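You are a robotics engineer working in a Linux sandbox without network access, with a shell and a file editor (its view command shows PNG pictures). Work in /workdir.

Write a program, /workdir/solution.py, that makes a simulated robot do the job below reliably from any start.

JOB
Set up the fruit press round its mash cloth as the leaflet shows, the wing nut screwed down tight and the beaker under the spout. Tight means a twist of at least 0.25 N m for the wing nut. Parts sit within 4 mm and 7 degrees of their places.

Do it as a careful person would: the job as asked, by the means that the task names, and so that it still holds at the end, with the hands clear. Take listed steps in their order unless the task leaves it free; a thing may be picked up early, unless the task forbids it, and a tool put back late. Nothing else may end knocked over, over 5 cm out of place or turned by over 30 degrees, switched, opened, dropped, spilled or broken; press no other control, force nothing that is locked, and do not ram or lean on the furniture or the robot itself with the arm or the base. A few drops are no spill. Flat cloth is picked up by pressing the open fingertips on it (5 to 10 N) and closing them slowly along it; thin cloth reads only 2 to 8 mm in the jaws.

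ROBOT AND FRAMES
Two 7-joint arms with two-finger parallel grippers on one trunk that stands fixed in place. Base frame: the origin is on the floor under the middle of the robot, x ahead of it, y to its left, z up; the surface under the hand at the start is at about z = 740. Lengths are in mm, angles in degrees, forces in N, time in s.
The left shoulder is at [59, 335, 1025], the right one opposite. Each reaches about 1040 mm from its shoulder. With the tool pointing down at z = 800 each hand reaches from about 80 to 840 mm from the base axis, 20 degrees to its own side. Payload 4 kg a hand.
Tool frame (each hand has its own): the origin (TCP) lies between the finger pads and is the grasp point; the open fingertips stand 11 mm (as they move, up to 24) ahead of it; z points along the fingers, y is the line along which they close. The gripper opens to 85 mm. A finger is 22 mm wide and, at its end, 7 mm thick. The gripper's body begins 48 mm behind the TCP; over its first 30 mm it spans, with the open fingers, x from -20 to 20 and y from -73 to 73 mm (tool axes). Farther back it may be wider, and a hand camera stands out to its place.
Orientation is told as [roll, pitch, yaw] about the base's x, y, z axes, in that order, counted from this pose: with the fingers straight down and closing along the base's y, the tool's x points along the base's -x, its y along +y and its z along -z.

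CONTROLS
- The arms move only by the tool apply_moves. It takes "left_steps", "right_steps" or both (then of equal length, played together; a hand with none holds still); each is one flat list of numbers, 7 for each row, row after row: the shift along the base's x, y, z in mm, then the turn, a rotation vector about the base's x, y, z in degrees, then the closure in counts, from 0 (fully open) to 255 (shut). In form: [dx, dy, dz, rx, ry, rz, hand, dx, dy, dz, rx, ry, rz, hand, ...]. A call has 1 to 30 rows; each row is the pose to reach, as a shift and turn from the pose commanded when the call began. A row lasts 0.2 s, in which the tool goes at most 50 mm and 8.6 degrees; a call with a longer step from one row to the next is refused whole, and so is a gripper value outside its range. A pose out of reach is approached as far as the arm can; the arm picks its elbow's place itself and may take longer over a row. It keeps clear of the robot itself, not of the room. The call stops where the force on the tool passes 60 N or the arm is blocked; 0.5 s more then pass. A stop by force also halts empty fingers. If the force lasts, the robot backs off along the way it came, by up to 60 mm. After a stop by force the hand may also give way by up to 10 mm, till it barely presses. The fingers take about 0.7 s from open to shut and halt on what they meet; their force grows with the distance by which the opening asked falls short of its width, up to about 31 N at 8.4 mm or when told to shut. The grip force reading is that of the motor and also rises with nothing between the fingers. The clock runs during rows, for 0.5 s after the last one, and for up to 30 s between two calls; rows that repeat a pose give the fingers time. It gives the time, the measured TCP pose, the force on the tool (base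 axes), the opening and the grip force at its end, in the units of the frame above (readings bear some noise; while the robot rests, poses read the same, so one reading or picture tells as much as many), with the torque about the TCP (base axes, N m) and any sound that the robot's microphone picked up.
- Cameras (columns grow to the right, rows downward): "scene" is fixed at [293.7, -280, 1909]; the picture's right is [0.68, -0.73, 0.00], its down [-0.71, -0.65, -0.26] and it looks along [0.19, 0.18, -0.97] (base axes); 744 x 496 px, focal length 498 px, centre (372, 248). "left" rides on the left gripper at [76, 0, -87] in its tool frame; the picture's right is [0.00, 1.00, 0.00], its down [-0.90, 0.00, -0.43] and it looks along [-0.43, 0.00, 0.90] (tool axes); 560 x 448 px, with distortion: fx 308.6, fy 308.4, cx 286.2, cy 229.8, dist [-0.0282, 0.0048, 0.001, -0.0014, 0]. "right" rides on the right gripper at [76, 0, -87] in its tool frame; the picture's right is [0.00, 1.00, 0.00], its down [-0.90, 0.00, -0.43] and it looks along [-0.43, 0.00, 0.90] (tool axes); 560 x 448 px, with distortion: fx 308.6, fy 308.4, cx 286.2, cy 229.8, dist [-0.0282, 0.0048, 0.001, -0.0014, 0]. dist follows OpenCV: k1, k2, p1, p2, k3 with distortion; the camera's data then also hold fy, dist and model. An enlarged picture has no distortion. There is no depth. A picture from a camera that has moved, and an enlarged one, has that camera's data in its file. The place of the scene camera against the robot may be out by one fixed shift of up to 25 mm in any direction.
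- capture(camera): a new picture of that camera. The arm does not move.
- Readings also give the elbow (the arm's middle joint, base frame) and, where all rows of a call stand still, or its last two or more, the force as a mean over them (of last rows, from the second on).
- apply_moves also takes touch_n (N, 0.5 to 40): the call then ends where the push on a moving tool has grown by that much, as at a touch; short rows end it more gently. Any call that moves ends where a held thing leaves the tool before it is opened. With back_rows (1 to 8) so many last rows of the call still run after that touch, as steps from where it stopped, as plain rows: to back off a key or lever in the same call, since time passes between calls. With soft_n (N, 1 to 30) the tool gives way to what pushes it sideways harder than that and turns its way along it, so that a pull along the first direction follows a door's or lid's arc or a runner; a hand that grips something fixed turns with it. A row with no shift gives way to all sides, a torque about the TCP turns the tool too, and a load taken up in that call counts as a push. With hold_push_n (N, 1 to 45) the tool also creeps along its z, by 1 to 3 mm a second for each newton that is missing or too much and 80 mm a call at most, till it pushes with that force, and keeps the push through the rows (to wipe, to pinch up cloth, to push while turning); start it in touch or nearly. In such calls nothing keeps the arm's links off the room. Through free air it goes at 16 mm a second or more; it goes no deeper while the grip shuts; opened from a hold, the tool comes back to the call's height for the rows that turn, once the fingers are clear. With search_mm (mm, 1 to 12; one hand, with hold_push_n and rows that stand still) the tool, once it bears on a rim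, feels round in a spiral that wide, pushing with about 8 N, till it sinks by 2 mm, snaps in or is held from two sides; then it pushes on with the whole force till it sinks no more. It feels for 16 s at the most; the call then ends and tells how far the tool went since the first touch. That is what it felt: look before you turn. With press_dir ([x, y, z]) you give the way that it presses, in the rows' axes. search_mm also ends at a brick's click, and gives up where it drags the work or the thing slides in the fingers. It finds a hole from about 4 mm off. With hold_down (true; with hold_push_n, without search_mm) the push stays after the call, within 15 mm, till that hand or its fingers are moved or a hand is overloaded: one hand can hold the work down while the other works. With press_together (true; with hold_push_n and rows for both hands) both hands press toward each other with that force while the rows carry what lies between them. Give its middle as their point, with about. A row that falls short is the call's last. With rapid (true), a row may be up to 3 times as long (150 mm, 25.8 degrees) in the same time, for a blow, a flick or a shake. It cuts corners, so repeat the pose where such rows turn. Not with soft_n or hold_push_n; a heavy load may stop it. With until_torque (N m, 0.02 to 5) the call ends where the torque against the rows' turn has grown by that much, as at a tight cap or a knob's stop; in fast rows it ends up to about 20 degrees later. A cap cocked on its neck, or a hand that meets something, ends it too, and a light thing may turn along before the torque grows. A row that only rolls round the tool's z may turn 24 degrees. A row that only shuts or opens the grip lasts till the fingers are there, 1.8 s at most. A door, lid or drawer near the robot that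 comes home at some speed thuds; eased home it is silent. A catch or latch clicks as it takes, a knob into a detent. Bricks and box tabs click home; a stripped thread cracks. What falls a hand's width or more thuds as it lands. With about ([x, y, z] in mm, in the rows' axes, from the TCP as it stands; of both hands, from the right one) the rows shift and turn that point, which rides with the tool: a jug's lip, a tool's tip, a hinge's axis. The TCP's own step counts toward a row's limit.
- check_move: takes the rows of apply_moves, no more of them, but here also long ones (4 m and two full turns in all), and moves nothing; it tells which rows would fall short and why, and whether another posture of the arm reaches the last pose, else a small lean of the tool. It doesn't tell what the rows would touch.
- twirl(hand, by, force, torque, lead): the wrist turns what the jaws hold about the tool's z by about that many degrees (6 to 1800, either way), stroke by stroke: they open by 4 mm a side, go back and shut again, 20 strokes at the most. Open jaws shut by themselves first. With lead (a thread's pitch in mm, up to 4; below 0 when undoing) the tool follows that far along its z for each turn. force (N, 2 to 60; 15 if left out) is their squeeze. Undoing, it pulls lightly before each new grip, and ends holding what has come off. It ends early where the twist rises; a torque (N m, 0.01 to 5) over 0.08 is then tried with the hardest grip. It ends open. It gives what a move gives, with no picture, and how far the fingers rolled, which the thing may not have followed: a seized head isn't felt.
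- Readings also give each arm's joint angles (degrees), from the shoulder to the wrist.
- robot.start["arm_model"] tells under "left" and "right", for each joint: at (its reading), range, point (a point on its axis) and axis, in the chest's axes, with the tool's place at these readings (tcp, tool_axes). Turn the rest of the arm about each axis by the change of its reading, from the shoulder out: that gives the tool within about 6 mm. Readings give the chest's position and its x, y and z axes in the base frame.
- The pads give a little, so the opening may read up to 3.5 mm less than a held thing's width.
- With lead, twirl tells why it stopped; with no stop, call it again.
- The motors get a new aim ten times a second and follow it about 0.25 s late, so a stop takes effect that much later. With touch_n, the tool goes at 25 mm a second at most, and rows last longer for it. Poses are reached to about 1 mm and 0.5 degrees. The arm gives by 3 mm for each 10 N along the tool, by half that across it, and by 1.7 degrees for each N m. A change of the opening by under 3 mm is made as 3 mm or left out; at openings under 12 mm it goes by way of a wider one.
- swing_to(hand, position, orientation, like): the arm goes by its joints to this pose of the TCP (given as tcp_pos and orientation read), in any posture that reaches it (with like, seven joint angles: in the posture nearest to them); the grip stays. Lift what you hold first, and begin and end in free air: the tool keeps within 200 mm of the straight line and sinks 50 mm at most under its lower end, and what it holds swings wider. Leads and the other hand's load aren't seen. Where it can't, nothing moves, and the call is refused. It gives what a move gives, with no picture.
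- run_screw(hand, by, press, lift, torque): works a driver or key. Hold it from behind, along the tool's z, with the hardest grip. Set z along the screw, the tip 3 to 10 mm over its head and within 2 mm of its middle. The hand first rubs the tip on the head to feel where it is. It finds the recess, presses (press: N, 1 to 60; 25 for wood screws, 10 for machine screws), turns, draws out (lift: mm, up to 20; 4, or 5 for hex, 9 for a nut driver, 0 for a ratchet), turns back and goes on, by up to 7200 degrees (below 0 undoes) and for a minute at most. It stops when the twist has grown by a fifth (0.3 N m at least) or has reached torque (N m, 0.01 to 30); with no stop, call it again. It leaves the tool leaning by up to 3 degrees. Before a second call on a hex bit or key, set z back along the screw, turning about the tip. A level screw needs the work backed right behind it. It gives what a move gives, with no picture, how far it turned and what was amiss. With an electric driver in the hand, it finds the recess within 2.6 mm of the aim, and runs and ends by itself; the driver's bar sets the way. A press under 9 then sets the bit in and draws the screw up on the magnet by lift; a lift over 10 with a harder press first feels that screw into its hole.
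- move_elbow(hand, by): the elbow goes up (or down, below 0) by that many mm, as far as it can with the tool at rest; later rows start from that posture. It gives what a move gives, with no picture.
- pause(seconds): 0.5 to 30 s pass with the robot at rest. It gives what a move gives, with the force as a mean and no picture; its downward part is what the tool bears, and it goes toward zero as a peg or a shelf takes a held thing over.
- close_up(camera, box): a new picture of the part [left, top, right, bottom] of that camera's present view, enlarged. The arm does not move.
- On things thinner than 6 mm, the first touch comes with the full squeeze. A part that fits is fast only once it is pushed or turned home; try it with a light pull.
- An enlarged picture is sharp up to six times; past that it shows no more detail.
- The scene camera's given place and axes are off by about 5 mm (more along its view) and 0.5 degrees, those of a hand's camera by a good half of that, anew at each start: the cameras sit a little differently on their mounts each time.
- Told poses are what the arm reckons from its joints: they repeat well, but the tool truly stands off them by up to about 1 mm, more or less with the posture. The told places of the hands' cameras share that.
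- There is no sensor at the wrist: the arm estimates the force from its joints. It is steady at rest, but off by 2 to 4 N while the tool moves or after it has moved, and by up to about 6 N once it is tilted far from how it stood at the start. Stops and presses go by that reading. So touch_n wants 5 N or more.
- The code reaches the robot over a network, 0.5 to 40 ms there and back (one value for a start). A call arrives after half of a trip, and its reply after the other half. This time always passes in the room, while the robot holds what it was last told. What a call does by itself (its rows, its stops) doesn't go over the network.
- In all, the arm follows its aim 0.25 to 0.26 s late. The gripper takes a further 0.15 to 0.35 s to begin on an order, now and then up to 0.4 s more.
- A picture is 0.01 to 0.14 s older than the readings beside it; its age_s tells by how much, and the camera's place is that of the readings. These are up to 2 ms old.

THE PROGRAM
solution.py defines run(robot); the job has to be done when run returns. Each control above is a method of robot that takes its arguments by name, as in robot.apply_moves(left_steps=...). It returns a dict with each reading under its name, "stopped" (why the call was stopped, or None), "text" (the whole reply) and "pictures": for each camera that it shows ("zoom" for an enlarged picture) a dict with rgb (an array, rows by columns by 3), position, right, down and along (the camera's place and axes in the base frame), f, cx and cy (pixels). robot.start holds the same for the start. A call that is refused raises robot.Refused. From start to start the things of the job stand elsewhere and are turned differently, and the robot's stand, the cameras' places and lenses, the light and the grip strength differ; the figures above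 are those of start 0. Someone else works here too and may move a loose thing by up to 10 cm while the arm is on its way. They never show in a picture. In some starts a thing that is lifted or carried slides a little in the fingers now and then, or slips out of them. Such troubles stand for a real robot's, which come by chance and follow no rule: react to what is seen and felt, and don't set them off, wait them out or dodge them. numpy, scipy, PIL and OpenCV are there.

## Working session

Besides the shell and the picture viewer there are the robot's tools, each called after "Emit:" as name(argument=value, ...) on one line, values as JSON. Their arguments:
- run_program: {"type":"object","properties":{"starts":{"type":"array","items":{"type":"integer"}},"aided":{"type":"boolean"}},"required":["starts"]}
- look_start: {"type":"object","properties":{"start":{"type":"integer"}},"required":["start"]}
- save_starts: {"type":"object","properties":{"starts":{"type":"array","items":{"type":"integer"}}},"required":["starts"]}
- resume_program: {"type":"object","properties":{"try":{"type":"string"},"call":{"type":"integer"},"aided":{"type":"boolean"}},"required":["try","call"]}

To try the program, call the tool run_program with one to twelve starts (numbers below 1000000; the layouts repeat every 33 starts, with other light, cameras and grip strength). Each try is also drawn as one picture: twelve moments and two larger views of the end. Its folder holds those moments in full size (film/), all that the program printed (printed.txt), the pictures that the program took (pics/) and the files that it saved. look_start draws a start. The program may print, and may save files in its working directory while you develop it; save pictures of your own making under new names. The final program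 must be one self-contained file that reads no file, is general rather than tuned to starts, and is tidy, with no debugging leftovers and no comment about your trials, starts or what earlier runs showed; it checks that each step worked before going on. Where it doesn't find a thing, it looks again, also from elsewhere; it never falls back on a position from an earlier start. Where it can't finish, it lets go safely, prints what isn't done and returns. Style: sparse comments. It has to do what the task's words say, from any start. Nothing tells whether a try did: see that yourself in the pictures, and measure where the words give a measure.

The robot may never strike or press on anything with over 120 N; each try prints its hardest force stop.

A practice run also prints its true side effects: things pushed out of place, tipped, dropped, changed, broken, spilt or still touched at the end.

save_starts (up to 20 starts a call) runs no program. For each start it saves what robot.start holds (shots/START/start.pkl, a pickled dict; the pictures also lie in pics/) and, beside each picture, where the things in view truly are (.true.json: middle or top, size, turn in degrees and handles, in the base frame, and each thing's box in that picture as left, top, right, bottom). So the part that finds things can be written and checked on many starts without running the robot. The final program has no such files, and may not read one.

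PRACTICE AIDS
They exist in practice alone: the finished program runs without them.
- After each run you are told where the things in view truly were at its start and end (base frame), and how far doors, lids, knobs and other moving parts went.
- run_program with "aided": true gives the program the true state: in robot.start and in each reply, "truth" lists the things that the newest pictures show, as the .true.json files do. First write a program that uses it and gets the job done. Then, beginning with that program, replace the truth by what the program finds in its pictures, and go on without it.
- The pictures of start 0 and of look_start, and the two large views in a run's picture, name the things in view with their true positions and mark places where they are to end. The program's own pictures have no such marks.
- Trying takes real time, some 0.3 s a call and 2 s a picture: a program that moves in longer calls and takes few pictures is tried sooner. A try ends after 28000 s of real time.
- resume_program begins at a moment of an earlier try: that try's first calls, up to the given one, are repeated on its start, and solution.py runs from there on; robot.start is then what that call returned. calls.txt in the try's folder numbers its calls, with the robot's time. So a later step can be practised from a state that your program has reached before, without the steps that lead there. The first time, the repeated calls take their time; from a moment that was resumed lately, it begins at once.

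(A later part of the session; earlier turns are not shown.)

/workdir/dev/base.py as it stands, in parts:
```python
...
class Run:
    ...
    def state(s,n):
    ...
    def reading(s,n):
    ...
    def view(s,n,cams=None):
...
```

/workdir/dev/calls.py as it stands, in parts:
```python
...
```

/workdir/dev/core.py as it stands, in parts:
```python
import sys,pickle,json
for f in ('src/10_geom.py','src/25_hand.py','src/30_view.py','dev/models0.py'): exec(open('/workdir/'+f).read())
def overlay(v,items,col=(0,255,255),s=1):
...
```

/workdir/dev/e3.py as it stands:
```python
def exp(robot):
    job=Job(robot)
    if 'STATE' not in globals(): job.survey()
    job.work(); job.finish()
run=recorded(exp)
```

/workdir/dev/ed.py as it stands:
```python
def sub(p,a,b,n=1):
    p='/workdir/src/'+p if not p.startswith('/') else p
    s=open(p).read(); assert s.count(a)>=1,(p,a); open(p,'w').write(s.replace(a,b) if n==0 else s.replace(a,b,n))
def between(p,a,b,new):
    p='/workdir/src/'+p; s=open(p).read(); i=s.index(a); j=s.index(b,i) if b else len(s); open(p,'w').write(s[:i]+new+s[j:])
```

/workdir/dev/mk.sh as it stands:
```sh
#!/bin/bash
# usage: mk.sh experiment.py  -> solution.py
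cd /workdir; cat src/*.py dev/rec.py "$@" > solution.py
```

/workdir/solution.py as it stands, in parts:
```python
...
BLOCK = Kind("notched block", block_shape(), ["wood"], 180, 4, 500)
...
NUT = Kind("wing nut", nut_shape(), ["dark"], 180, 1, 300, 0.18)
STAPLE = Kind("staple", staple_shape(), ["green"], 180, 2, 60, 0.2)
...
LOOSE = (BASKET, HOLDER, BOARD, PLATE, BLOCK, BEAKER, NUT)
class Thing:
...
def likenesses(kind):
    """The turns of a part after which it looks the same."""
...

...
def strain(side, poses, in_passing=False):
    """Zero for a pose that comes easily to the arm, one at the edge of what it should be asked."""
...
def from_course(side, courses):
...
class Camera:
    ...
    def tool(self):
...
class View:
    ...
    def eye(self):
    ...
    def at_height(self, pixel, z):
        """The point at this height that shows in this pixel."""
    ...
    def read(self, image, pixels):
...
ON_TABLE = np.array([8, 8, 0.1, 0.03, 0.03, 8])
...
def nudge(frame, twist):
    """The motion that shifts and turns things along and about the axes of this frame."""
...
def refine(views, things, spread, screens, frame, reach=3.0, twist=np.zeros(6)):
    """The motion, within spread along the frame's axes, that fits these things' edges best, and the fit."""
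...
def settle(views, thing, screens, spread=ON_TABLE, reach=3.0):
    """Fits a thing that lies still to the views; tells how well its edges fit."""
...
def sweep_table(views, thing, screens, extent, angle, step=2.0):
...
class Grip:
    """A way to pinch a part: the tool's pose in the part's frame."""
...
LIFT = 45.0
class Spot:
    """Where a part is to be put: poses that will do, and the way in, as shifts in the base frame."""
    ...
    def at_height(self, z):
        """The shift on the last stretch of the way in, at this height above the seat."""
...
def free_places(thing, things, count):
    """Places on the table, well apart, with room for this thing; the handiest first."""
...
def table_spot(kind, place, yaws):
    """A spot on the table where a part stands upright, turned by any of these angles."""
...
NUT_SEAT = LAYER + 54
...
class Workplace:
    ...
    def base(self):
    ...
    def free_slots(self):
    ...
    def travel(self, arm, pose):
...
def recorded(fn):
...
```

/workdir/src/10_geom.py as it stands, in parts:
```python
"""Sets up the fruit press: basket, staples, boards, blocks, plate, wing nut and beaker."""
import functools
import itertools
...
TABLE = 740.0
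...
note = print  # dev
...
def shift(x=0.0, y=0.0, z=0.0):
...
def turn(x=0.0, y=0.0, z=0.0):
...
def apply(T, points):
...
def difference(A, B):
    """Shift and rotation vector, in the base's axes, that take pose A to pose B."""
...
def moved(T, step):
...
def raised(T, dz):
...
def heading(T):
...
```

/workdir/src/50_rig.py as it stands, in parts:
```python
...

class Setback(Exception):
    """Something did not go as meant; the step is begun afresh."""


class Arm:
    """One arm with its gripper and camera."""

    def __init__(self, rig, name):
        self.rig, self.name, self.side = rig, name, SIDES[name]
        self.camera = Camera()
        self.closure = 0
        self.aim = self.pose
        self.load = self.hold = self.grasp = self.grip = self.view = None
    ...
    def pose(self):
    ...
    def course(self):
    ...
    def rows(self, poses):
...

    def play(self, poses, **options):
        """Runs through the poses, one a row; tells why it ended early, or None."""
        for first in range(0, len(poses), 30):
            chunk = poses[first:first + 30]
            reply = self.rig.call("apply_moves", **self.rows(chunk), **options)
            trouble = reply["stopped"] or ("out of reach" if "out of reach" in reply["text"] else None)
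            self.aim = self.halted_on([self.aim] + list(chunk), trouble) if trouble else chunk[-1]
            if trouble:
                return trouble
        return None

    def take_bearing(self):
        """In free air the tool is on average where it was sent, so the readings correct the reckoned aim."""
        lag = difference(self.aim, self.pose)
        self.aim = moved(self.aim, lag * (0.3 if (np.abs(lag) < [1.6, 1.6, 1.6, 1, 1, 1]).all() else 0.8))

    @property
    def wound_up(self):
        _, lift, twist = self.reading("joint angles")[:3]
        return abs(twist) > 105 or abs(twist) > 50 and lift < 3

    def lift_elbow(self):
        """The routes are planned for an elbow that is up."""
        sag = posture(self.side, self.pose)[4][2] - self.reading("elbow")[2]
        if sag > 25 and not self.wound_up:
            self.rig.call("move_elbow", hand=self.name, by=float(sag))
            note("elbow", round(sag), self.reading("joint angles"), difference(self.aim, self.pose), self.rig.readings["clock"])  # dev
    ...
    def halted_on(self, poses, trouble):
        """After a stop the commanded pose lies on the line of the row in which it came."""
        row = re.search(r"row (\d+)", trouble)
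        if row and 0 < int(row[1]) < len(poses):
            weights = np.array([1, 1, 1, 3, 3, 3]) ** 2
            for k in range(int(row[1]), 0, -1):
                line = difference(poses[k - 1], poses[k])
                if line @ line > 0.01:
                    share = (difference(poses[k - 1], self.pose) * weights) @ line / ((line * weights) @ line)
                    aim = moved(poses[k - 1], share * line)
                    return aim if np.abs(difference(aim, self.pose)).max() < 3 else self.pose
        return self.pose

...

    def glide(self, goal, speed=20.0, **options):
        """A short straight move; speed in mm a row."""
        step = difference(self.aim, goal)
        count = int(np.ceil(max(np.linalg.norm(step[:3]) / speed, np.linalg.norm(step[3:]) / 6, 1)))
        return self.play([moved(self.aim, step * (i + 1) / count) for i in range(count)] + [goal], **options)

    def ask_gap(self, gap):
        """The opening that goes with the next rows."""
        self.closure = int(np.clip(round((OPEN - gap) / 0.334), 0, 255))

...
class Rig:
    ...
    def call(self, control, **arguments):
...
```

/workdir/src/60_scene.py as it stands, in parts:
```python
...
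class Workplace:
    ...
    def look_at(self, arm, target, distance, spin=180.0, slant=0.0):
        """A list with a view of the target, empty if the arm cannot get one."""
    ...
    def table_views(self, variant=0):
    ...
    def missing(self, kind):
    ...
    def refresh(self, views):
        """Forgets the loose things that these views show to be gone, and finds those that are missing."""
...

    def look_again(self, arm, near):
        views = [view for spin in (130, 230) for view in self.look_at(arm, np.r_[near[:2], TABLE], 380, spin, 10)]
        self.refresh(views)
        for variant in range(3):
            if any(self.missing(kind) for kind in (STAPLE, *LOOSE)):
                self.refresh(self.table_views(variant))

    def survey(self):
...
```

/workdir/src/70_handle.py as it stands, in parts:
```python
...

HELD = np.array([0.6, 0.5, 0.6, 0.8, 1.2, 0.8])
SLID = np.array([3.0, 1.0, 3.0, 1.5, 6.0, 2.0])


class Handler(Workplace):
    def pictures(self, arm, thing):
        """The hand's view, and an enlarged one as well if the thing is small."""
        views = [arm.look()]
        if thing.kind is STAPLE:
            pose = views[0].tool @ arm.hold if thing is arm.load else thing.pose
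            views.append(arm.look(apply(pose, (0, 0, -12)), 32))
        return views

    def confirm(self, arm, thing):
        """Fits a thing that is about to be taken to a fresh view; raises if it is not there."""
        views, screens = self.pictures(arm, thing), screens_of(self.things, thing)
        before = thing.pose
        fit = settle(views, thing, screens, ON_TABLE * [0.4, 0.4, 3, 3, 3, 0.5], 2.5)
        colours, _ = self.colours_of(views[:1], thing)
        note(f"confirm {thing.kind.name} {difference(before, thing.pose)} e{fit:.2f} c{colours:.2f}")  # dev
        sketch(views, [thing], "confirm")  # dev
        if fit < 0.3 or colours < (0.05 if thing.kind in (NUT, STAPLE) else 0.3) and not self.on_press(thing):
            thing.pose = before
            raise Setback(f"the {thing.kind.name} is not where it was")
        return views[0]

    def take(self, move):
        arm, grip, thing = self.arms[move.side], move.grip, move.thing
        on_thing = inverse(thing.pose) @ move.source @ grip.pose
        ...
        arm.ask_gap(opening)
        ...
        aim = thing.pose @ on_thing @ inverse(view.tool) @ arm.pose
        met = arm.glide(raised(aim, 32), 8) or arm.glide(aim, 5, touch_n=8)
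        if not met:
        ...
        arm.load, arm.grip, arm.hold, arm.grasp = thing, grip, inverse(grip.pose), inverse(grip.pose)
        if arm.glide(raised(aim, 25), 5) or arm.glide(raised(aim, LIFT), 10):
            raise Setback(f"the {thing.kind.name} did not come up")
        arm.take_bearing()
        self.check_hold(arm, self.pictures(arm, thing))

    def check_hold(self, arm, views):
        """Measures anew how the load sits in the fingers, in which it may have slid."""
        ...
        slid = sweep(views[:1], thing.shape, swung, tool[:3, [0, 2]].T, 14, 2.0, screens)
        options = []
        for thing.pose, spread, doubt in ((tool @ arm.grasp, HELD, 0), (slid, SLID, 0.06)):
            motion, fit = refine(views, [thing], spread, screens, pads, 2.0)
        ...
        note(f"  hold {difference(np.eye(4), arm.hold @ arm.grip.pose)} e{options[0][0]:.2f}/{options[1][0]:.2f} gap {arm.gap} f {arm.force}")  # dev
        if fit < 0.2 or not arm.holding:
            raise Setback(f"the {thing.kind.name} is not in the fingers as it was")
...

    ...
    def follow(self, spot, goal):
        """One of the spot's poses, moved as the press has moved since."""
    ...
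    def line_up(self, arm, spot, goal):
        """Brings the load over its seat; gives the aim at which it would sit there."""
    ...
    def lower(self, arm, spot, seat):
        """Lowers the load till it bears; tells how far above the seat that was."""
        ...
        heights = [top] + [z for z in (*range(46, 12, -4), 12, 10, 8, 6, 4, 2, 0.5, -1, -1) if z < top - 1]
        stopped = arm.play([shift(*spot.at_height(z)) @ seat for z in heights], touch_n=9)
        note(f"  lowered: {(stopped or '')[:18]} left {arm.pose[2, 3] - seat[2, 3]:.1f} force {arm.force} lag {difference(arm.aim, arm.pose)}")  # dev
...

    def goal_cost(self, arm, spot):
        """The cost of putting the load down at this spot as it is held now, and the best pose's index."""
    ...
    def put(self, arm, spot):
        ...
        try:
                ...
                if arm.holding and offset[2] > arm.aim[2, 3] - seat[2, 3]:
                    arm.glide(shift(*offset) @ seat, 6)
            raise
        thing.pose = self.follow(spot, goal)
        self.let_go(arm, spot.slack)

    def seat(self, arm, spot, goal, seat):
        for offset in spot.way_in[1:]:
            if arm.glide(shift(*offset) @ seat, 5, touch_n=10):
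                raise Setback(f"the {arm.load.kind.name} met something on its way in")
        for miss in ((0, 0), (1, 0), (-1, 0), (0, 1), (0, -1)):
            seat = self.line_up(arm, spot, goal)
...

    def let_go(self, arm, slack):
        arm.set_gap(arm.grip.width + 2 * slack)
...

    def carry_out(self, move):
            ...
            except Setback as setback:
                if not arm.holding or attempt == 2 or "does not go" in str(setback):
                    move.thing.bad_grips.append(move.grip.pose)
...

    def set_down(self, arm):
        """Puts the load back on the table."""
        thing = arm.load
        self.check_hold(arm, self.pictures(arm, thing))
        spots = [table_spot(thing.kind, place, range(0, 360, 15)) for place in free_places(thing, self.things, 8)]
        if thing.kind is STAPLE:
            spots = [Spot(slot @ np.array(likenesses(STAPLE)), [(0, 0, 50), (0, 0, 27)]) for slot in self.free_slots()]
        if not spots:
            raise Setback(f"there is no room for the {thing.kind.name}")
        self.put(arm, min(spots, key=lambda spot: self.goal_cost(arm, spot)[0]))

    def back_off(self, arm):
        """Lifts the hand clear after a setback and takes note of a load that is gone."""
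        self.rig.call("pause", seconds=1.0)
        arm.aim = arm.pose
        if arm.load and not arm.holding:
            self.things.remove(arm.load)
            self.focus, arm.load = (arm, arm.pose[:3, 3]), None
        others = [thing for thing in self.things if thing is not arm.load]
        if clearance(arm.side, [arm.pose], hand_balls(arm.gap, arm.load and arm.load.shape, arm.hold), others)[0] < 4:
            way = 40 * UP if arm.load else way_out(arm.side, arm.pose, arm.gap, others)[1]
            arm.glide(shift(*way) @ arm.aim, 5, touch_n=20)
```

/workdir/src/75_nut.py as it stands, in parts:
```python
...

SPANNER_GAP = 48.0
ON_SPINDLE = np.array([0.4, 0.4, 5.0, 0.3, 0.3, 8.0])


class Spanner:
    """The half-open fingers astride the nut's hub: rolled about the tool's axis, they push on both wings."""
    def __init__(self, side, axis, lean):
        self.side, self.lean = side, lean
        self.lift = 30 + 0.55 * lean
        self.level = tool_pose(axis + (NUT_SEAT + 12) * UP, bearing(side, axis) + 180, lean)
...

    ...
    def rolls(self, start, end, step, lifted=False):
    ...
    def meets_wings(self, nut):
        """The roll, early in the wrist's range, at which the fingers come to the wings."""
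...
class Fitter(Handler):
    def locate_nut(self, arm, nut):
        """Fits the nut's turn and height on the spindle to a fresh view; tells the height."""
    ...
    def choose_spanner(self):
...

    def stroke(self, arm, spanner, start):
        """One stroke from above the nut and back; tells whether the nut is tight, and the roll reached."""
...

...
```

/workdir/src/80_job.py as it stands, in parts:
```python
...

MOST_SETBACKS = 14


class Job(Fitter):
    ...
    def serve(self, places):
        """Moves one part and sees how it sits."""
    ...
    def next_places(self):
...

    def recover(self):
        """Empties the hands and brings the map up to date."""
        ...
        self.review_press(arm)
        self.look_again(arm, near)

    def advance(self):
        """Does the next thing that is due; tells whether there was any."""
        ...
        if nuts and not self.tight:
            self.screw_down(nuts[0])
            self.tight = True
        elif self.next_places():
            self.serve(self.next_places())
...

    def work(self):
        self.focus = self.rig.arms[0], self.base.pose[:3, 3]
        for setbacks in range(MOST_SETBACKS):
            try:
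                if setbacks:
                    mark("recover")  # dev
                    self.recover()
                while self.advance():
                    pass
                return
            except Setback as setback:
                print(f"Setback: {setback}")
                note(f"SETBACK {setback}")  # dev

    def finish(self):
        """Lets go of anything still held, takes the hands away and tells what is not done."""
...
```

```bash
cd /workdir && cat > /tmp/e.py <<'EOF'
exec(open('/workdir/dev/ed.py').read())
between('50_rig.py','    def play(self','    def take_bearing','''    def play(self, poses, **options):
        """Runs through the poses, one a row; tells why it ended early, or None."""
        for first in range(0, len(poses), 30):
            chunk = poses[first:first + 30]
            reply = self.rig.call("apply_moves", **self.rows(chunk), **options)
            trouble = reply["stopped"] or ("out of reach" if "out of reach" in reply["text"] else None)
            self.aim = self.halted_on([self.aim] + list(chunk), trouble) if trouble else chunk[-1]
            if trouble and "left the tool" in trouble and self.load is None:
                return self.play(self.still_ahead(poses[first:]), **options)
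            if trouble:
                return trouble
        return None

    def still_ahead(self, poses):
        return poses[int(np.argmin([np.linalg.norm(difference(self.aim, pose) * TURNS_COUNT) for pose in poses])):]

    def feel(self, poses, force):
        """Like play, but ends at a touch; as the force reading may jump in free air, a touch has to come twice."""
        last = np.full(3, np.inf)
        while True:
            trouble = self.play(poses, touch_n=force)
            if not trouble or "as much as was asked" not in trouble or np.linalg.norm(self.pose[:3, 3] - last) < 3:
                return trouble
            last, poses = self.pose[:3, 3], self.still_ahead(poses)

''')
sub('50_rig.py','weights = np.array([1, 1, 1, 3, 3, 3]) ** 2','weights = TURNS_COUNT ** 2')
sub('50_rig.py','class Setback(Exception):','TURNS_COUNT = np.array([1, 1, 1, 3, 3, 3])  # a degree weighs as much as 3 mm\n\n\nclass Setback(Exception):')
between('50_rig.py','    def glide(self','    def ask_gap','''    def glide(self, goal, speed, touch=None):
        """A short straight move; speed in mm a row."""
        step = difference(self.aim, goal)
        count = int(np.ceil(max(np.linalg.norm(step[:3]) / speed, np.linalg.norm(step[3:]) / 6, 1)))
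        poses = [moved(self.aim, step * (i + 1) / count) for i in range(count)] + [goal]
        return self.feel(poses, touch) if touch else self.play(poses)

''')
sub('70_handle.py','touch_n=8)','touch=8)',0)
sub('70_handle.py','touch_n=10)','touch=10)',0)
sub('70_handle.py','touch_n=20)','touch=15)',0)
sub('70_handle.py','stopped = arm.play([shift(*spot.at_height(z)) @ seat for z in heights], touch_n=9)','stopped = arm.feel([shift(*spot.at_height(z)) @ seat for z in heights], 8)')
between('70_handle.py','HELD = ','class Handler','''HELD = np.array([0.6, 0.5, 0.6, 0.8, 1.2, 0.8])
SAGGED = np.array([0.5, 0.5, 5.0, 0.8, 3.0, 0.8])
SLID = np.array([3.0, 1.5, 3.0, 3.0, 6.0, 3.0])
NEARBY = ON_TABLE * [0.4, 0.4, 3, 3, 3, 0.5]


''')
between('70_handle.py','        before = thing.pose\n        fit = settle','        colours, _ =','''        before = thing.pose
        fit = settle(views, thing, screens, NEARBY, 2.5)
        if fit < 0.5:
            found = Thing(thing.kind, before)
            sweep_table(views[:1], found, screens, 12, 12)
            fit, thing.pose = max((fit, thing.pose), (settle(views, found, screens, NEARBY, 2.5) - 0.08, found.pose),
                                  key=lambda option: option[0])
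''')
between('70_handle.py','        if arm.glide(raised(aim, 25), 5) or','        arm.take_bearing()\n        self.check_hold(arm, self.pictures','''        if arm.glide(raised(aim, 25), 5, touch=12) or arm.glide(raised(aim, LIFT), 10):
            if arm.holding:
                arm.glide(aim, 5, touch=12)
                self.let_go(arm, 4)
            raise Setback(f"the {thing.kind.name} did not come up")
''')
between('70_handle.py','        options = []\n        for thing.pose, spread, doubt in ((tool @ arm.grasp','        if fit < 0.2 or not arm.holding','''        hanging = pads @ turn(y=np.degrees(np.arctan2(-tool[2, 0], -tool[2, 2])))
        options = []
        for start, spread, doubt in ((tool @ arm.grasp, HELD, 0), (tool @ arm.grasp, SAGGED, 0.02), (slid, SLID, 0.06)):
            thing.pose = start
            motion, fit = refine(views, [thing], spread, screens, hanging, 2.0 if spread is HELD else 3.0)
            if spread is HELD:
                doubt = 0.06 * max(np.linalg.norm(difference(pads, motion @ pads)[:3]) - 0.9, 0)
            options.append((fit - doubt, motion @ start))
        fit, thing.pose = max(options, key=lambda option: option[0])
        arm.hold = inverse(tool) @ thing.pose
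        note(f"  hold {difference(np.eye(4), arm.hold @ arm.grip.pose)} e{'/'.join(f'{o[0]:.2f}' for o in options)} gap {arm.gap} f {arm.force}")  # dev
''')
between('70_handle.py','        for miss in ((0, 0), (1, 0)','    def let_go','''        allowance = np.inf if not spot.place else 2.5 if spot.place.kind is BLOCK else 5.0
        for miss in ((0, 0), (1, 0), (-1, 0), (0, 1), (0, -1)):
            seat = self.line_up(arm, spot, goal)
            mark("lower")  # dev
            if self.lower(arm, spot, nudge(self.base.pose, [*miss, 0, 0, 0, 0]) @ seat) < allowance:
                if not spot.place or spot.place.kind is not NUT or self.start_thread(arm):
                    return
            arm.glide(shift(*spot.way_in[-1]) @ seat, 5, touch=12)
        raise Misfit(f"the {arm.load.kind.name} does not go into its place")

    def start_thread(self, arm):
        """Presses the nut on while turning it a little; tells whether a light pull then finds it fast."""
        start = arm.pose
        axis = shift(*(start @ arm.hold)[:3, 3])
        arm.play([nudge(axis, [0, 0, -depth, 0, 0, -angle]) @ start
                  for depth, angle in ((2, 0), (4, 0), (4, 0), (4, 5), (4, 10), (4, 15), (4, 20))])
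        pressed = arm.pose
        arm.glide(raised(arm.aim, pressed[2, 3] - arm.aim[2, 3] + 3.5), 3)
        fast = arm.pose[2, 3] - pressed[2, 3] < 1.8
        note(f"  thread: pressed {pressed[2, 3] - start[2, 3]:.1f} z {(pressed @ arm.hold)[2, 3] - TABLE:.1f} rose {arm.pose[2, 3] - pressed[2, 3]:.1f} force {arm.force}")  # dev
        arm.glide(raised(arm.aim, -3.5), 3)
        return fast

''')
sub('70_handle.py','''        thing.pose = self.follow(spot, goal)
        self.let_go''','''        thing.pose = self.follow(spot, goal)
        if thing.kind is NUT:
            thing.pose = thing.pose @ turn(z=heading(arm.pose @ arm.hold) - heading(thing.pose))
        self.let_go''')
sub('70_handle.py','arm.glide(shift(*offset) @ seat, 6)','arm.glide(shift(*offset) @ seat, 5, touch=12)')
sub('70_handle.py','"does not go" in str(setback)','isinstance(setback, Misfit)')
sub('50_rig.py','''class Arm:''','''class Misfit(Setback):
    """A part has been tried in its place in vain."""


class Arm:''')
between('70_handle.py','    def set_down','    def back_off','''    def set_down(self, arm):
        """Puts the load back on the table, by touch alone if need be."""
        thing = arm.load
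        places = free_places(thing, self.things, 8)
        spots = [table_spot(thing.kind, place, range(0, 360, 15)) for place in places]
        if thing.kind is STAPLE:
            spots = [Spot(slot @ np.array(likenesses(STAPLE)), [(0, 0, 50), (0, 0, 27)]) for slot in self.free_slots()]
        with contextlib.suppress(Setback):
            self.check_hold(arm, self.pictures(arm, thing))
            for spot in sorted(spots, key=lambda spot: self.goal_cost(arm, spot)[0])[:1]:
                self.put(arm, spot)
        if arm.holding:
            for place in places:
                over = from_course(arm.side, np.r_[place, TABLE + 150, arm.course[3:]])[0]
                over[:2, 3] += place - apply(over @ arm.hold, thing.shape.middle)[:2]
                if strain(arm.side, np.array([over, raised(over, -130)]), True).max() < 1:
                    with contextlib.suppress(Setback):
                        self.travel(arm, over)
                        break
            arm.glide(raised(arm.aim, TABLE + 15 - arm.aim[2, 3]), 5, touch=8)
            self.focus = arm, arm.pose[:3, 3]
            thing.pose = arm.pose @ arm.hold
            self.let_go(arm, 8)
        self.back_off(arm)

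''')
sub('10_geom.py','import functools','import contextlib\nimport functools')
sub('75_nut.py','SPANNER_GAP = 48.0','SPANNER_GAP = 48.0\nLAST_ROLL = 105.0\nTIGHT = 0.7  # N m, with room for the error of the reading')
between('75_nut.py','    def stroke(self',None,'''    def stroke(self, arm, spanner, start, twists):
        """One stroke from above the nut and back; tells whether the nut is tight, and the roll reached."""
        if arm.glide(spanner.pose(start), 5, touch=8):
            arm.glide(spanner.pose(start, True), 8)
            raise Setback("the fingers landed on the wing nut")
        roll, wary, twist = start, 0, 0.0
        while roll < LAST_ROLL - 3 and twist < TIGHT:
            if wary:
                stopped = arm.play([spanner.pose(roll + 5)])
            else:
                stopped = arm.play(spanner.rolls(roll, min(roll + 24, LAST_ROLL), 8.1), until_torque=0.5)
            if stopped and "torque grew" not in stopped:
                raise Setback(f"the hand was stopped at the wing nut: {stopped}")
            roll += heading(inverse(spanner.pose(roll)) @ arm.aim)
            twists.append(arm.reading("wrist_torque")[2])
            twist = twists[-1] - np.median(twists)
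            wary = 6 if stopped or twist > 0.3 else max(wary - 1, 0)
            if wary:  # dev
                note(f"   roll {roll:.0f} {(stopped or '')[:18]} twist {twist:.2f} F {arm.force} gap {arm.gap} lag {difference(arm.aim, arm.pose)}")  # dev
        note(f"  stroke {start:.0f}..{roll:.0f} {np.array(twists[-9:])} {self.rig.readings['clock']}")  # dev
        tight = twist >= TIGHT
        back = spanner.rolls(roll, roll - (45 if tight else 25), 7)
        if arm.play(back + [raised(back[-1], spanner.lift * share) for share in (0.2, 0.6, 1, 1)]):
            raise Setback("the hand was caught at the wing nut")
        return tight, roll

    def screw_down(self, nut):
        """Turns the nut until it is tight, or no longer comes down; tells whether it is tight."""
        spanner = self.choose_spanner()
        arm = self.arms[spanner.side]
        self.focus = arm, nut.pose[:3, 3]
        note(f"=== screw {arm.name} lean {spanner.lean} cost {spanner.cost:.2f}")  # dev
        arm.ask_gap(SPANNER_GAP)
        self.travel(arm, raised(spanner.pose(spanner.meets_wings(nut) - 45, True), 10))
        height, twists = self.locate_nut(arm, nut), [0.0]
        spanner = Spanner(arm.side, self.base.pose[:3, 3], spanner.lean)
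        start = spanner.meets_wings(nut) - 35
        arm.glide(spanner.pose(start, True), 8)
        for count in range(1, 25):
            tight, roll = self.stroke(arm, spanner, start, twists)
            if tight or count % 4 == 0:
                before, height = height, self.locate_nut(arm, nut)
                if tight or height > before - 1.5:
                    return tight and height < NUT_SEAT + 4
            start = roll - 215
            if arm.play(spanner.rolls(roll - 25, start, 22, True)):
                raise Setback("the hand was stopped over the wing nut")
        return False
''')
sub('80_job.py','''            self.screw_down(nuts[0])
            self.tight = True
''','''            self.tight = self.screw_down(nuts[0])
            if not self.tight:
                if nuts[0].pose[2, 3] > TABLE + NUT_SEAT + 9.5:
                    nuts[0].place = None
                    self.serve(self.next_places())
                raise Setback("the wing nut has not come down tight")
''')
EOF
python /tmp/e.py && cat > dev/e8.py <<'EOF'
def exp(robot):
    job=Job(robot); job.focus=job.rig.arms[0], job.base.pose[:3,3]
    job.work(); job.finish()
run=recorded(exp)
EOF
python dev/res.py runs/020_start16 264 dev/e3.py && python -c "import ast;ast.parse(open('solution.py').read())"
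cat > /tmp/h.py <<'EOF'
exec(open('/workdir/dev/base.py').read())
R=Run('020_start0'); things,cams,arms=R.state(86)
import types
class A: pass
for n in (79,82,85):
    views=[R.view(n,cams),R.view(n+1,cams)]
    d=arms['right']; arm=A(); arm.load=things[d['load']]; arm.grip=Grip(*d['grip']); arm.grasp=inverse(arm.grip.pose); arm.gap=30; arm.holding=True; arm.force=0
    h=Handler.__new__(Handler); h.things=things; t=time.time(); h.check_hold(arm,views); print(time.time()-t)
EOF
python /tmp/h.py
```

```text
step
  hold [-0.35 -0.03 -0.14  0.14  0.52 -0.02] e0.62/0.60/0.40 gap 30 f 0
0.22918367385864258
  hold [ 0.04 -0.07  2.8   0.09 -1.17 -0.02] e0.67/0.70/0.47 gap 30 f 0
0.22110915184020996
  hold [-0.38 -0.02  2.99  0.11 -0.28  0.08] e0.66/0.69/0.60 gap 30 f 0
0.23077869415283203
```

Emit:
resume_program(try="020_start16", call=264)

```text
start 16: the program ran to its end; ended at 1219 s after 414 calls; force stops 0; side effects: none; picture: runs/022_start16/film.png
truly, at the start (base frame, mm): press base middle [627.0, -107.0, 863.0], turned -82.0 degrees; basket half middle [735.0, 136.0, 786.0], turned 163.0 degrees; locking staple middle [583.0, -342.0, 767.0], turned -90.0 degrees; basket half middle [699.0, 338.0, 786.0], turned -105.0 degrees; locking staple middle [582.0, -406.0, 767.0], turned -90.0 degrees; half board middle [434.0, 183.0, 753.0], turned -177.0 degrees; half board middle [513.0, 317.0, 753.0], turned -93.0 degrees; notched block middle [410.0, -427.0, 750.0], turned 46.0 degrees; notched block middle [422.0, -128.0, 750.0], turned -120.0 degrees; notched block middle [499.0, -435.0, 750.0], turned -85.0 degrees; notched block middle [398.0, -313.0, 750.0], turned 42.0 degrees; pressure plate middle [682.0, -579.0, 750.0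], turned -52.0 degrees; juice beaker middle [722.0, -424.0, 766.0], turned -11.0 degrees; wing nut middle [566.0, -538.0, 755.0], turned 37.0 degrees; staple block middle [583.0, -374.0, 755.0], turned -90.0 degrees
truly, at the end (base frame, mm): press base middle [627.0, -107.0, 863.0], turned -82.0 degrees; basket half middle [650.0, -71.0, 864.0], turned 98.0 degrees; locking staple middle [580.0, -114.0, 899.0], turned -81.0 degrees; basket half middle [660.0, -136.0, 864.0], turned -81.0 degrees; locking staple middle [729.0, -92.0, 899.0], turned -82.0 degrees; half board middle [651.0, -77.0, 901.0], turned 97.0 degrees; half board middle [658.0, -132.0, 901.0], turned -82.0 degrees; notched block middle [651.0, -81.0, 932.0], turned -172.0 degrees; notched block middle [679.0, -101.0, 918.0], turned -83.0 degrees; notched block middle [631.0, -108.0, 918.0], turned -82.0 degrees; notched block middle [658.0, -128.0, 932.0], turned -171.0 degrees; pressure plate middle [654.0, -104.0, 951.0], turned -67.0 degrees; juice beaker middle [530.0, -122.0, 780.0], turned -115.0 degrees; wing nut middle [655.0, -103.0, 976.0], turned -38.0 degrees; staple block middle [583.0, -374.0, 755.0], turned -90.0 degrees
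Setback: the wing nut did not come up
Setback: the fingers landed on the wing nut
Setback: the fingers landed on the wing nut
Setback: the fingers landed on the wing nut
Setback: the fingers landed on the wing nut
The fruit press is set up.
calls 678 real time 967 cpu 27
```

```bash
cd /workdir && grep -vE " go |assembly|MARK|elbow" runs/022_start16/notes.txt | cut -c1-190 | head -70
```

```text
[264] === wing nut right cost 0.3 width 27.2 lean 8 clock 503.8
[267] confirm wing nut [ 0.04 -1.37 -0.04  0.01 -0.    0.13] e0.62 c0.20
[270]   gripped None gap 26.4 of 27.2 force [-0.7  0.7  0.5] off [ 0.31  0.32  0.06  0.21 -0.12  0.03]
[273]   hold [-0.    0.5   0.07  0.16  0.21 -0.07] e0.68/0.66/0.59 gap 26.4 f [ 1.2  0.8 -1.5]
[275]   hold [-0.11  0.52  0.07  0.16  0.44 -0.09] e0.68/0.68/0.64 gap 26.4 f [ 1.1  1.2 -0.9]
[277]   hold [-0.18  0.54  0.05  0.19  0.62 -0.06] e0.68/0.67/0.61 gap 26.4 f [ 0.1  0.4 -1.8]
[277]   line up [-0.38  0.32 -0.51 -0.17  0.1  -0.02] lag [-0.04 -0.24  0.51  0.25  0.03  0.02]
[278]   lowered:  left -0.4 force [-1.4 -1.8  1.2] lag [ 0.19  0.43  0.61 -0.33 -0.06  0.05]
[280]   thread: pressed 0.0 z 233.1 rose 0.1 force [-0.6  1.4 -7.1]
[282]   let go: gap 33.1 force [-0.1  0.2 -0.4] way [ 0.  0. 58.]
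[284] VERIFY wing nut 0.3 mm 0.0 deg e0.69/0.62
[284] === screw right lean 8 cost 0.18
[286]   nut at [ -0.11   0.11 233.03] yaw 3 e0.74
[291]   stroke 39..105 [0.   0.1  0.08 0.04] 546.5
[303]   stroke -110..105 [0.03 0.11 0.04 0.12 0.22 0.19 0.06 0.16 0.16] 566.6
[315]   stroke -110..105 [ 0.05  0.19  0.02 -0.02  0.09  0.16  0.07  0.13  0.06] 586.8
[327]   stroke -110..105 [ 0.03  0.07 -0.03  0.    0.01  0.14  0.04  0.09  0.05] 607.2
[329]   nut at [ -0.1   -0.12 233.05] yaw -32 e0.73
[329] === wing nut right cost 0.2 width 27.2 lean 16 clock 609.5
[331] confirm wing nut [ 0.29 -0.33  0.02  0.   -0.   -0.22] e0.73 c0.00
[334]   gripped None gap 26.4 of 27.2 force [0.4 0.8 1.9] off [ 0.21  0.45 -0.09  0.1   0.02 -0.02]
[339]   let go: gap 35.1 force [ 2.4 -0.6  1.1] way [ 0.  0. 58.]
[340] SETBACK the wing nut did not come up
[348] VERIFY pressure plate 1.7 mm 1.7 deg e0.63/0.71
[348] VERIFY wing nut 1.3 mm 0.9 deg e0.61/0.67
[352] === screw right lean 8 cost 0.18
[354]   nut at [ -0.44   0.08 232.68] yaw -32 e0.69
[365]   stroke -105..105 [0.1  0.11 0.08 0.13 0.18 0.1  0.12 0.04 0.11] 665.7
[370] SETBACK the fingers landed on the wing nut
[378] VERIFY wing nut 0.4 mm 0.0 deg e0.35/0.35
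[378] VERIFY wing nut 0.4 mm 0.0 deg e0.35/0.35
[382] === screw right lean 8 cost 0.18
[384]   nut at [ -0.2    0.22 231.92] yaw 56 e0.66
[391]   stroke -14..105 [0.   0.12 0.17 0.01 0.11 0.11] 716.0
[396] SETBACK the fingers landed on the wing nut
[405] VERIFY wing nut 0.4 mm 0.5 deg e0.64/0.68
[409] === screw right lean 8 cost 0.18
[411]   nut at [ -0.17   0.05 232.73] yaw 57 e0.72
[418]   stroke -14..105 [0.   0.04 0.06 0.06 0.08 0.11] 764.3
[431]   stroke -110..105 [0.1  0.08 0.08 0.05 0.21 0.11 0.12 0.02 0.08] 785.4
[436] SETBACK the fingers landed on the wing nut
[445] VERIFY wing nut 0.3 mm 0.0 deg e0.42/0.41
[449] === screw right lean 8 cost 0.18
[451]   nut at [ -0.22  -0.04 231.95] yaw 32 e0.72
[457]   stroke 11..105 [0.   0.11 0.01 0.1  0.12] 833.0
[469]   stroke -110..105 [-0.07  0.04  0.    0.08  0.1   0.13 -0.05  0.07  0.1 ] 852.9
[474] SETBACK the fingers landed on the wing nut
[483] VERIFY wing nut 0.5 mm 0.1 deg e0.35/0.37
[487] === screw right lean 8 cost 0.18
[489]   nut at [ -0.06  -0.03 231.94] yaw 61 e0.67
[497]   stroke -18..105 [0.   0.11 0.05 0.03 0.1  0.03 0.08] 902.5
[510]   stroke -110..105 [-0.03  0.09 -0.01  0.1   0.04  0.08  0.04  0.06  0.11] 923.8
[522]   stroke -110..105 [0.05 0.14 0.11 0.05 0.01 0.02 0.03 0.19 0.15] 944.3
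[534]   stroke -110..105 [0.13 0.13 0.12 0.05 0.02 0.05 0.14 0.07 0.05] 964.9
[536]   nut at [ -0.1   -0.12 230.29] yaw -32 e0.73
[547]   stroke -110..105 [0.02 0.04 0.13 0.15 0.16 0.03 0.12 0.06 0.2 ] 986.1
[559]   stroke -110..105 [0.15 0.05 0.07 0.09 0.13 0.04 0.12 0.1  0.15] 1006.5
[571]   stroke -110..105 [ 0.06  0.06  0.    0.18 -0.01  0.01  0.04  0.13  0.01] 1028.6
[583]   stroke -110..105 [-0.06  0.03  0.04  0.05  0.02  0.07  0.05  0.11  0.11] 1049.0
[585]   nut at [ -0.11  -0.14 226.63] yaw -33 e0.76
[596]   stroke -110..105 [ 0.08  0.16  0.11  0.07  0.19 -0.01  0.13  0.15  0.12] 1070.3
[608]   stroke -110..105 [ 0.12  0.15  0.16 -0.05 -0.02  0.04  0.11  0.03  0.11] 1091.0
[620]   stroke -110..105 [ 0.05  0.14  0.11  0.08 -0.02  0.08  0.1   0.07  0.09] 1114.4
[632]   stroke -110..105 [0.02 0.12 0.14 0.17 0.05 0.1  0.09 0.06 0.06] 1135.0
[634]   nut at [ -0.2   -0.04 222.53] yaw -31 e0.76
[645]    roll 101 stopped in row 4 ( twist 0.69 F [0.6 0.1 1.5] gap 44.1 lag [ 0.13  0.09  1.32 -0.27  0.31 -0.02]
[647]    roll 106  twist 0.02 F [ 0.5 -0.4  0.1] gap 48.1 lag [-1.07  1.09  0.82 -0.47  0.96 -0.24]
[647]   stroke -110..106 [ 0.18  0.1   0.18 -0.01  0.09  0.15  0.37  0.77  0.1 ] 1159.6
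[652]    roll -72 stopped in row 4 ( twist 0.00 F [ 0.2 -0.7  1.1] gap 46.4 lag [-1.27  1.29 -0.08  0.18 -0.78 -0.02]
[653]    roll -67  twist 0.24 F [-0.5  2.8 -1.9] gap 49.6 lag [-1.27  0.99 -0.58  0.16 -0.73  0.14]
```

```bash
cd /workdir && grep -vE " go |assembly|MARK|elbow" runs/022_start16/notes.txt | cut -c1-190 | tail -n +70; python dev/calls.py 022_start16 643 660 | cut -c1-250
```

```text
[653]    roll -67  twist 0.24 F [-0.5  2.8 -1.9] gap 49.6 lag [-1.27  0.99 -0.58  0.16 -0.73  0.14]
[654]    roll -62  twist 1.03 F [-1.9  2.5  0.4] gap 51.3 lag [-1.77  1.79 -1.18 -0.73 -0.75  1.7 ]
[654]   stroke -109..-62 [ 0.09  0.15  0.37  0.77  0.1  -0.04  0.08  0.32  1.11] 1173.5
[657]   nut at [ -0.49   0.29 221.31] yaw -38 e0.65
[657] === beaker right cost 0.7 width 50 lean 24 clock 1177.2
[660] confirm beaker [-1.03  1.66 -0.12  0.   -0.   -0.03] e0.95 c0.83
[663]   gripped None gap 48.7 of 50 force [0.  0.3 1.9] off [-0.44 -0.5   0.38 -0.18 -0.62 -0.5 ]
[666]   hold [0.28 0.64 0.63 0.34 0.01 0.17] e0.68/0.66/0.61 gap 48.7 f [-0.9 -1.8  0. ]
[669]   hold [0.32 0.71 0.55 0.39 0.05 0.18] e0.95/0.92/0.88 gap 48.7 f [ 2.  -0.1 -1.8]
[672]   hold [ 0.38  0.69  0.54  0.34 -0.01  0.17] e0.92/0.89/0.74 gap 48.7 f [-0.5 -0.4 -0.2]
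[672]   line up [ 0.21 -0.3   0.39  0.02 -0.09 -0.05] lag [-0.21 -0.22 -0.22 -0.2  -0.08 -0.09]
[673]   lowered:  left -0.0 force [ 0.9 -1.6  1.6] lag [ 0.05  0.29  0.99 -0.2  -0.13  0.  ]
[674]   let go: gap 56.3 force [1.8 0.6 0.1] way [-18.71  14.68  52.9 ]
[676] VERIFY beaker 0.4 mm 0.0 deg e0.97/0.87
643 apply_moves r 4 [  0.    0.    0.    3.1   1.2 -23.8 111. ] {'until_torque': 0.5} -> [653.8, -105.4, 990.1] [-6.7, 3.8, 142.4] F [-2.6, 1.0, 0.6] T [0.16, -0.14, 0.15] g 48.4 1153.5 
644 apply_moves r 4 [  0.    0.    0.    3.1   1.2 -23.8 111. ] {'until_torque': 0.5} -> [653.4, -105.4, 990.1] [-7.8, 0.8, 118.6] F [-1.2, 2.3, -0.3] T [0.06, 0.11, 0.37] g 48.7 1154.8 
645 apply_moves r 4 [  0.    0.    0.    3.    1.1 -22.8 111. ] {'until_torque': 0.5} -> [653.9, -105.7, 990.8] [-7.5, -1.3, 99.8] F [0.6, 0.1, 1.5] T [-0.02, 0.1, 0.77] g 44.1 1156.4 stopped in row 4 (right hand):
646 apply_moves r 1 [  0.    0.    0.    0.7   0.2  -5.  111. ] {} -> [652.9, -105.5, 989.8] [-6.9, -1.4, 95.9] F [1.1, 0.4, -1.0] T [0.14, 0.03, 0.12] g 48.7 1158.4 stopped in row 1 (right hand):
647 apply_moves r 1 [  0.    0.    0.    0.1   0.1  -1.1 111. ] {} -> [652.7, -104.7, 990.3] [-6.7, -1.8, 94.6] F [0.5, -0.4, 0.1] T [0.09, 0.07, 0.1] g 48.1 1159.6 
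648 apply_moves r 9 [  0.    0.   34.4  -3.3  -1.2  24.8 111. ] {} -> [652.9, -104.7, 1024.4] [-7.2, 1.6, 119.4] F [0.4, -1.1, 1.2] T [0.33, 0.08, 0.14] g 48.1 1162.0 
649 apply_moves r 10 [  0.    0.    0.  -24.7  -9.3 188.2 111. ] {} -> [653.1, -105.2, 1024.3] [8.6, -1.9, -50.4] F [-1.0, -0.2, 0.5] T [0.2, -0.17, -0.06] g 48.1 1165.9 
650 apply_moves r 8 [  0.    0.  -34.4   0.    0.    0.  111. ] {'touch_n': 8} -> [653.0, -105.3, 990.3] [8.5, -1.9, -50.6] F [0.0, 0.0, 0.2] T [0.11, 0.03, 0.07] g 48.1 1168.0 
651 apply_moves r 4 [  0.    0.    0.    3.1   1.2 -23.8 111. ] {'until_torque': 0.5} -> [653.5, -105.4, 990.6] [8.6, 1.4, -74.4] F [0.1, 0.6, 0.3] T [-0.02, -0.1, -0.04] g 48.1 1169.5 
652 apply_moves r 4 [  0.    0.    0.    3.1   1.2 -23.8 111. ] {'until_torque': 0.5} -> [652.5, -104.5, 989.4] [8.4, 2.6, -87.1] F [0.2, -0.7, 1.1] T [0.25, 0.0, 0.08] g 46.4 1170.8 stopped in row 4 (right hand):
653 apply_moves r 1 [  0.    0.    0.    0.7   0.2  -5.  111. ] {} -> [652.5, -104.8, 988.9] [8.1, 3.3, -91.9] F [-0.5, 2.8, -1.9] T [-0.06, -0.07, 0.32] g 49.6 1172.0 
654 apply_moves r 1 [  0.    0.    0.    0.7   0.2  -5.  111. ] {} -> [652.0, -104.0, 988.3] [7.9, 3.1, -95.3] F [-1.9, 2.5, 0.4] T [-0.23, -0.12, 1.11] g 51.3 1173.5 
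655 apply_moves r 12 [  0.    0.   34.4  -5.9  -2.2  44.6 111. ] {} -> [653.4, -106.4, 989.1] [8.6, 2.2, -81.5] F [0.9, 0.0, 0.0] T [0.19, 0.05, 0.1] g 38.3 1174.7 stopped in row 4 (right hand):
656 apply_moves r 10 [  0.    0.   34.4  -3.8  -1.4  29.1 111. ] {} -> [653.3, -106.7, 1023.7] [8.5, -1.7, -52.4] F [-0.5, -0.9, 0.1] T [0.26, -0.06, 0.06] g 48.4 1177.2 
657 capture
658 apply_moves r 17 [  67.9 -326.9 -190.9   26.2   11.5  -57.2   51. ] {} -> [721.0, -433.5, 832.5] [0.8, 24.5, -112.0] F [-0.8, -0.4, 0.6] T [0.23, -0.05, -0.03] g 68.4 1184.2 
659 move_elbow r 1 [0 0 0 0 0 0 0] {'hand': 'right', 'by': 86.95069072112506} -> [721.0, -433.0, 832.8] [0.9, 24.6, -111.9] F [-0.1, -0.2, 0.7] T [0.13, -0.05, 0.01] g 68.4 1187.0 
660 capture
```

```bash
cd /workdir && cat > /tmp/e.py <<'EOF'
exec(open('/workdir/dev/ed.py').read())
sub('75_nut.py','self.lift = 30 + 0.55 * lean','self.lift = 40 + 0.6 * lean')
sub('75_nut.py','def stroke(self, arm, spanner, start, twists):','def stroke(self, arm, spanner, start, stride, twists):')
sub('75_nut.py','spanner.rolls(roll, min(roll + 24, LAST_ROLL), 8.1), until_torque=0.5)','spanner.rolls(roll, min(roll + stride, LAST_ROLL), 8 + stride / 18),\n                                   until_torque=0.5)')
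between('75_nut.py','        for count in range(1, 25):',None,'''        for count in range(24):
            near_seat = height - count % 4 < NUT_SEAT + 3.5
            tight, roll = self.stroke(arm, spanner, start, 24 if near_seat else 220, twists)
            if tight or count % 4 == 3:
                before, height = height, self.locate_nut(arm, nut)
                if tight or height > before - 1.5:
                    return tight and height < NUT_SEAT + 4
            start = roll - 215
            if arm.play(spanner.rolls(roll - 25, start, 22, True)):
                raise Setback("the hand was stopped over the wing nut")
        return False
''')
sub('75_nut.py','raised(spanner.pose(spanner.meets_wings(nut) - 45, True), 10))','spanner.pose(spanner.meets_wings(nut) - 35, True))')
sub('60_scene.py','''    def look_again(self, arm, near):
        views = [view for spin in (130, 230) for view in self.look_at(arm, np.r_[near[:2], TABLE], 380, spin, 10)]
        self.refresh(views)
        for variant in range(3):
            if any(self.missing(kind) for kind in (STAPLE, *LOOSE)):
                self.refresh(self.table_views(variant))
''','''    def look_again(self, arm, near, everywhere):
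        views = [view for spin in (130, 230) for view in self.look_at(arm, np.r_[near[:2], TABLE], 380, spin, 10)]
        self.refresh(views)
        for variant in range(3):
            if any(self.missing(kind) for kind in (STAPLE, *LOOSE)) or everywhere and variant == 0:
                self.refresh(self.table_views(variant))
''')
sub('80_job.py','def recover(self):','def recover(self, thoroughly):')
sub('80_job.py','self.look_again(arm, near)','self.look_again(arm, near, thoroughly)')
sub('80_job.py','''        for setbacks in range(MOST_SETBACKS):
            try:
                if setbacks:
                    mark("recover")  # dev
                    self.recover()
                while self.advance():
                    pass
                return
            except Setback as setback:
''','''        in_a_row = 0
        for _ in range(MOST_SETBACKS):
            try:
                if in_a_row:
                    mark("recover")  # dev
                    self.recover(in_a_row > 1)
                while self.advance():
                    in_a_row = 0
                return
            except Setback as setback:
                in_a_row += 1
''')
sub('80_job.py','MOST_SETBACKS = 14','MOST_SETBACKS = 14\nMOST_SETBACKS = 6  # dev')
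EOF
python /tmp/e.py && dev/mk.sh dev/e3.py && python -c "import ast;ast.parse(open('solution.py').read())"
```

```text
(no output)
```

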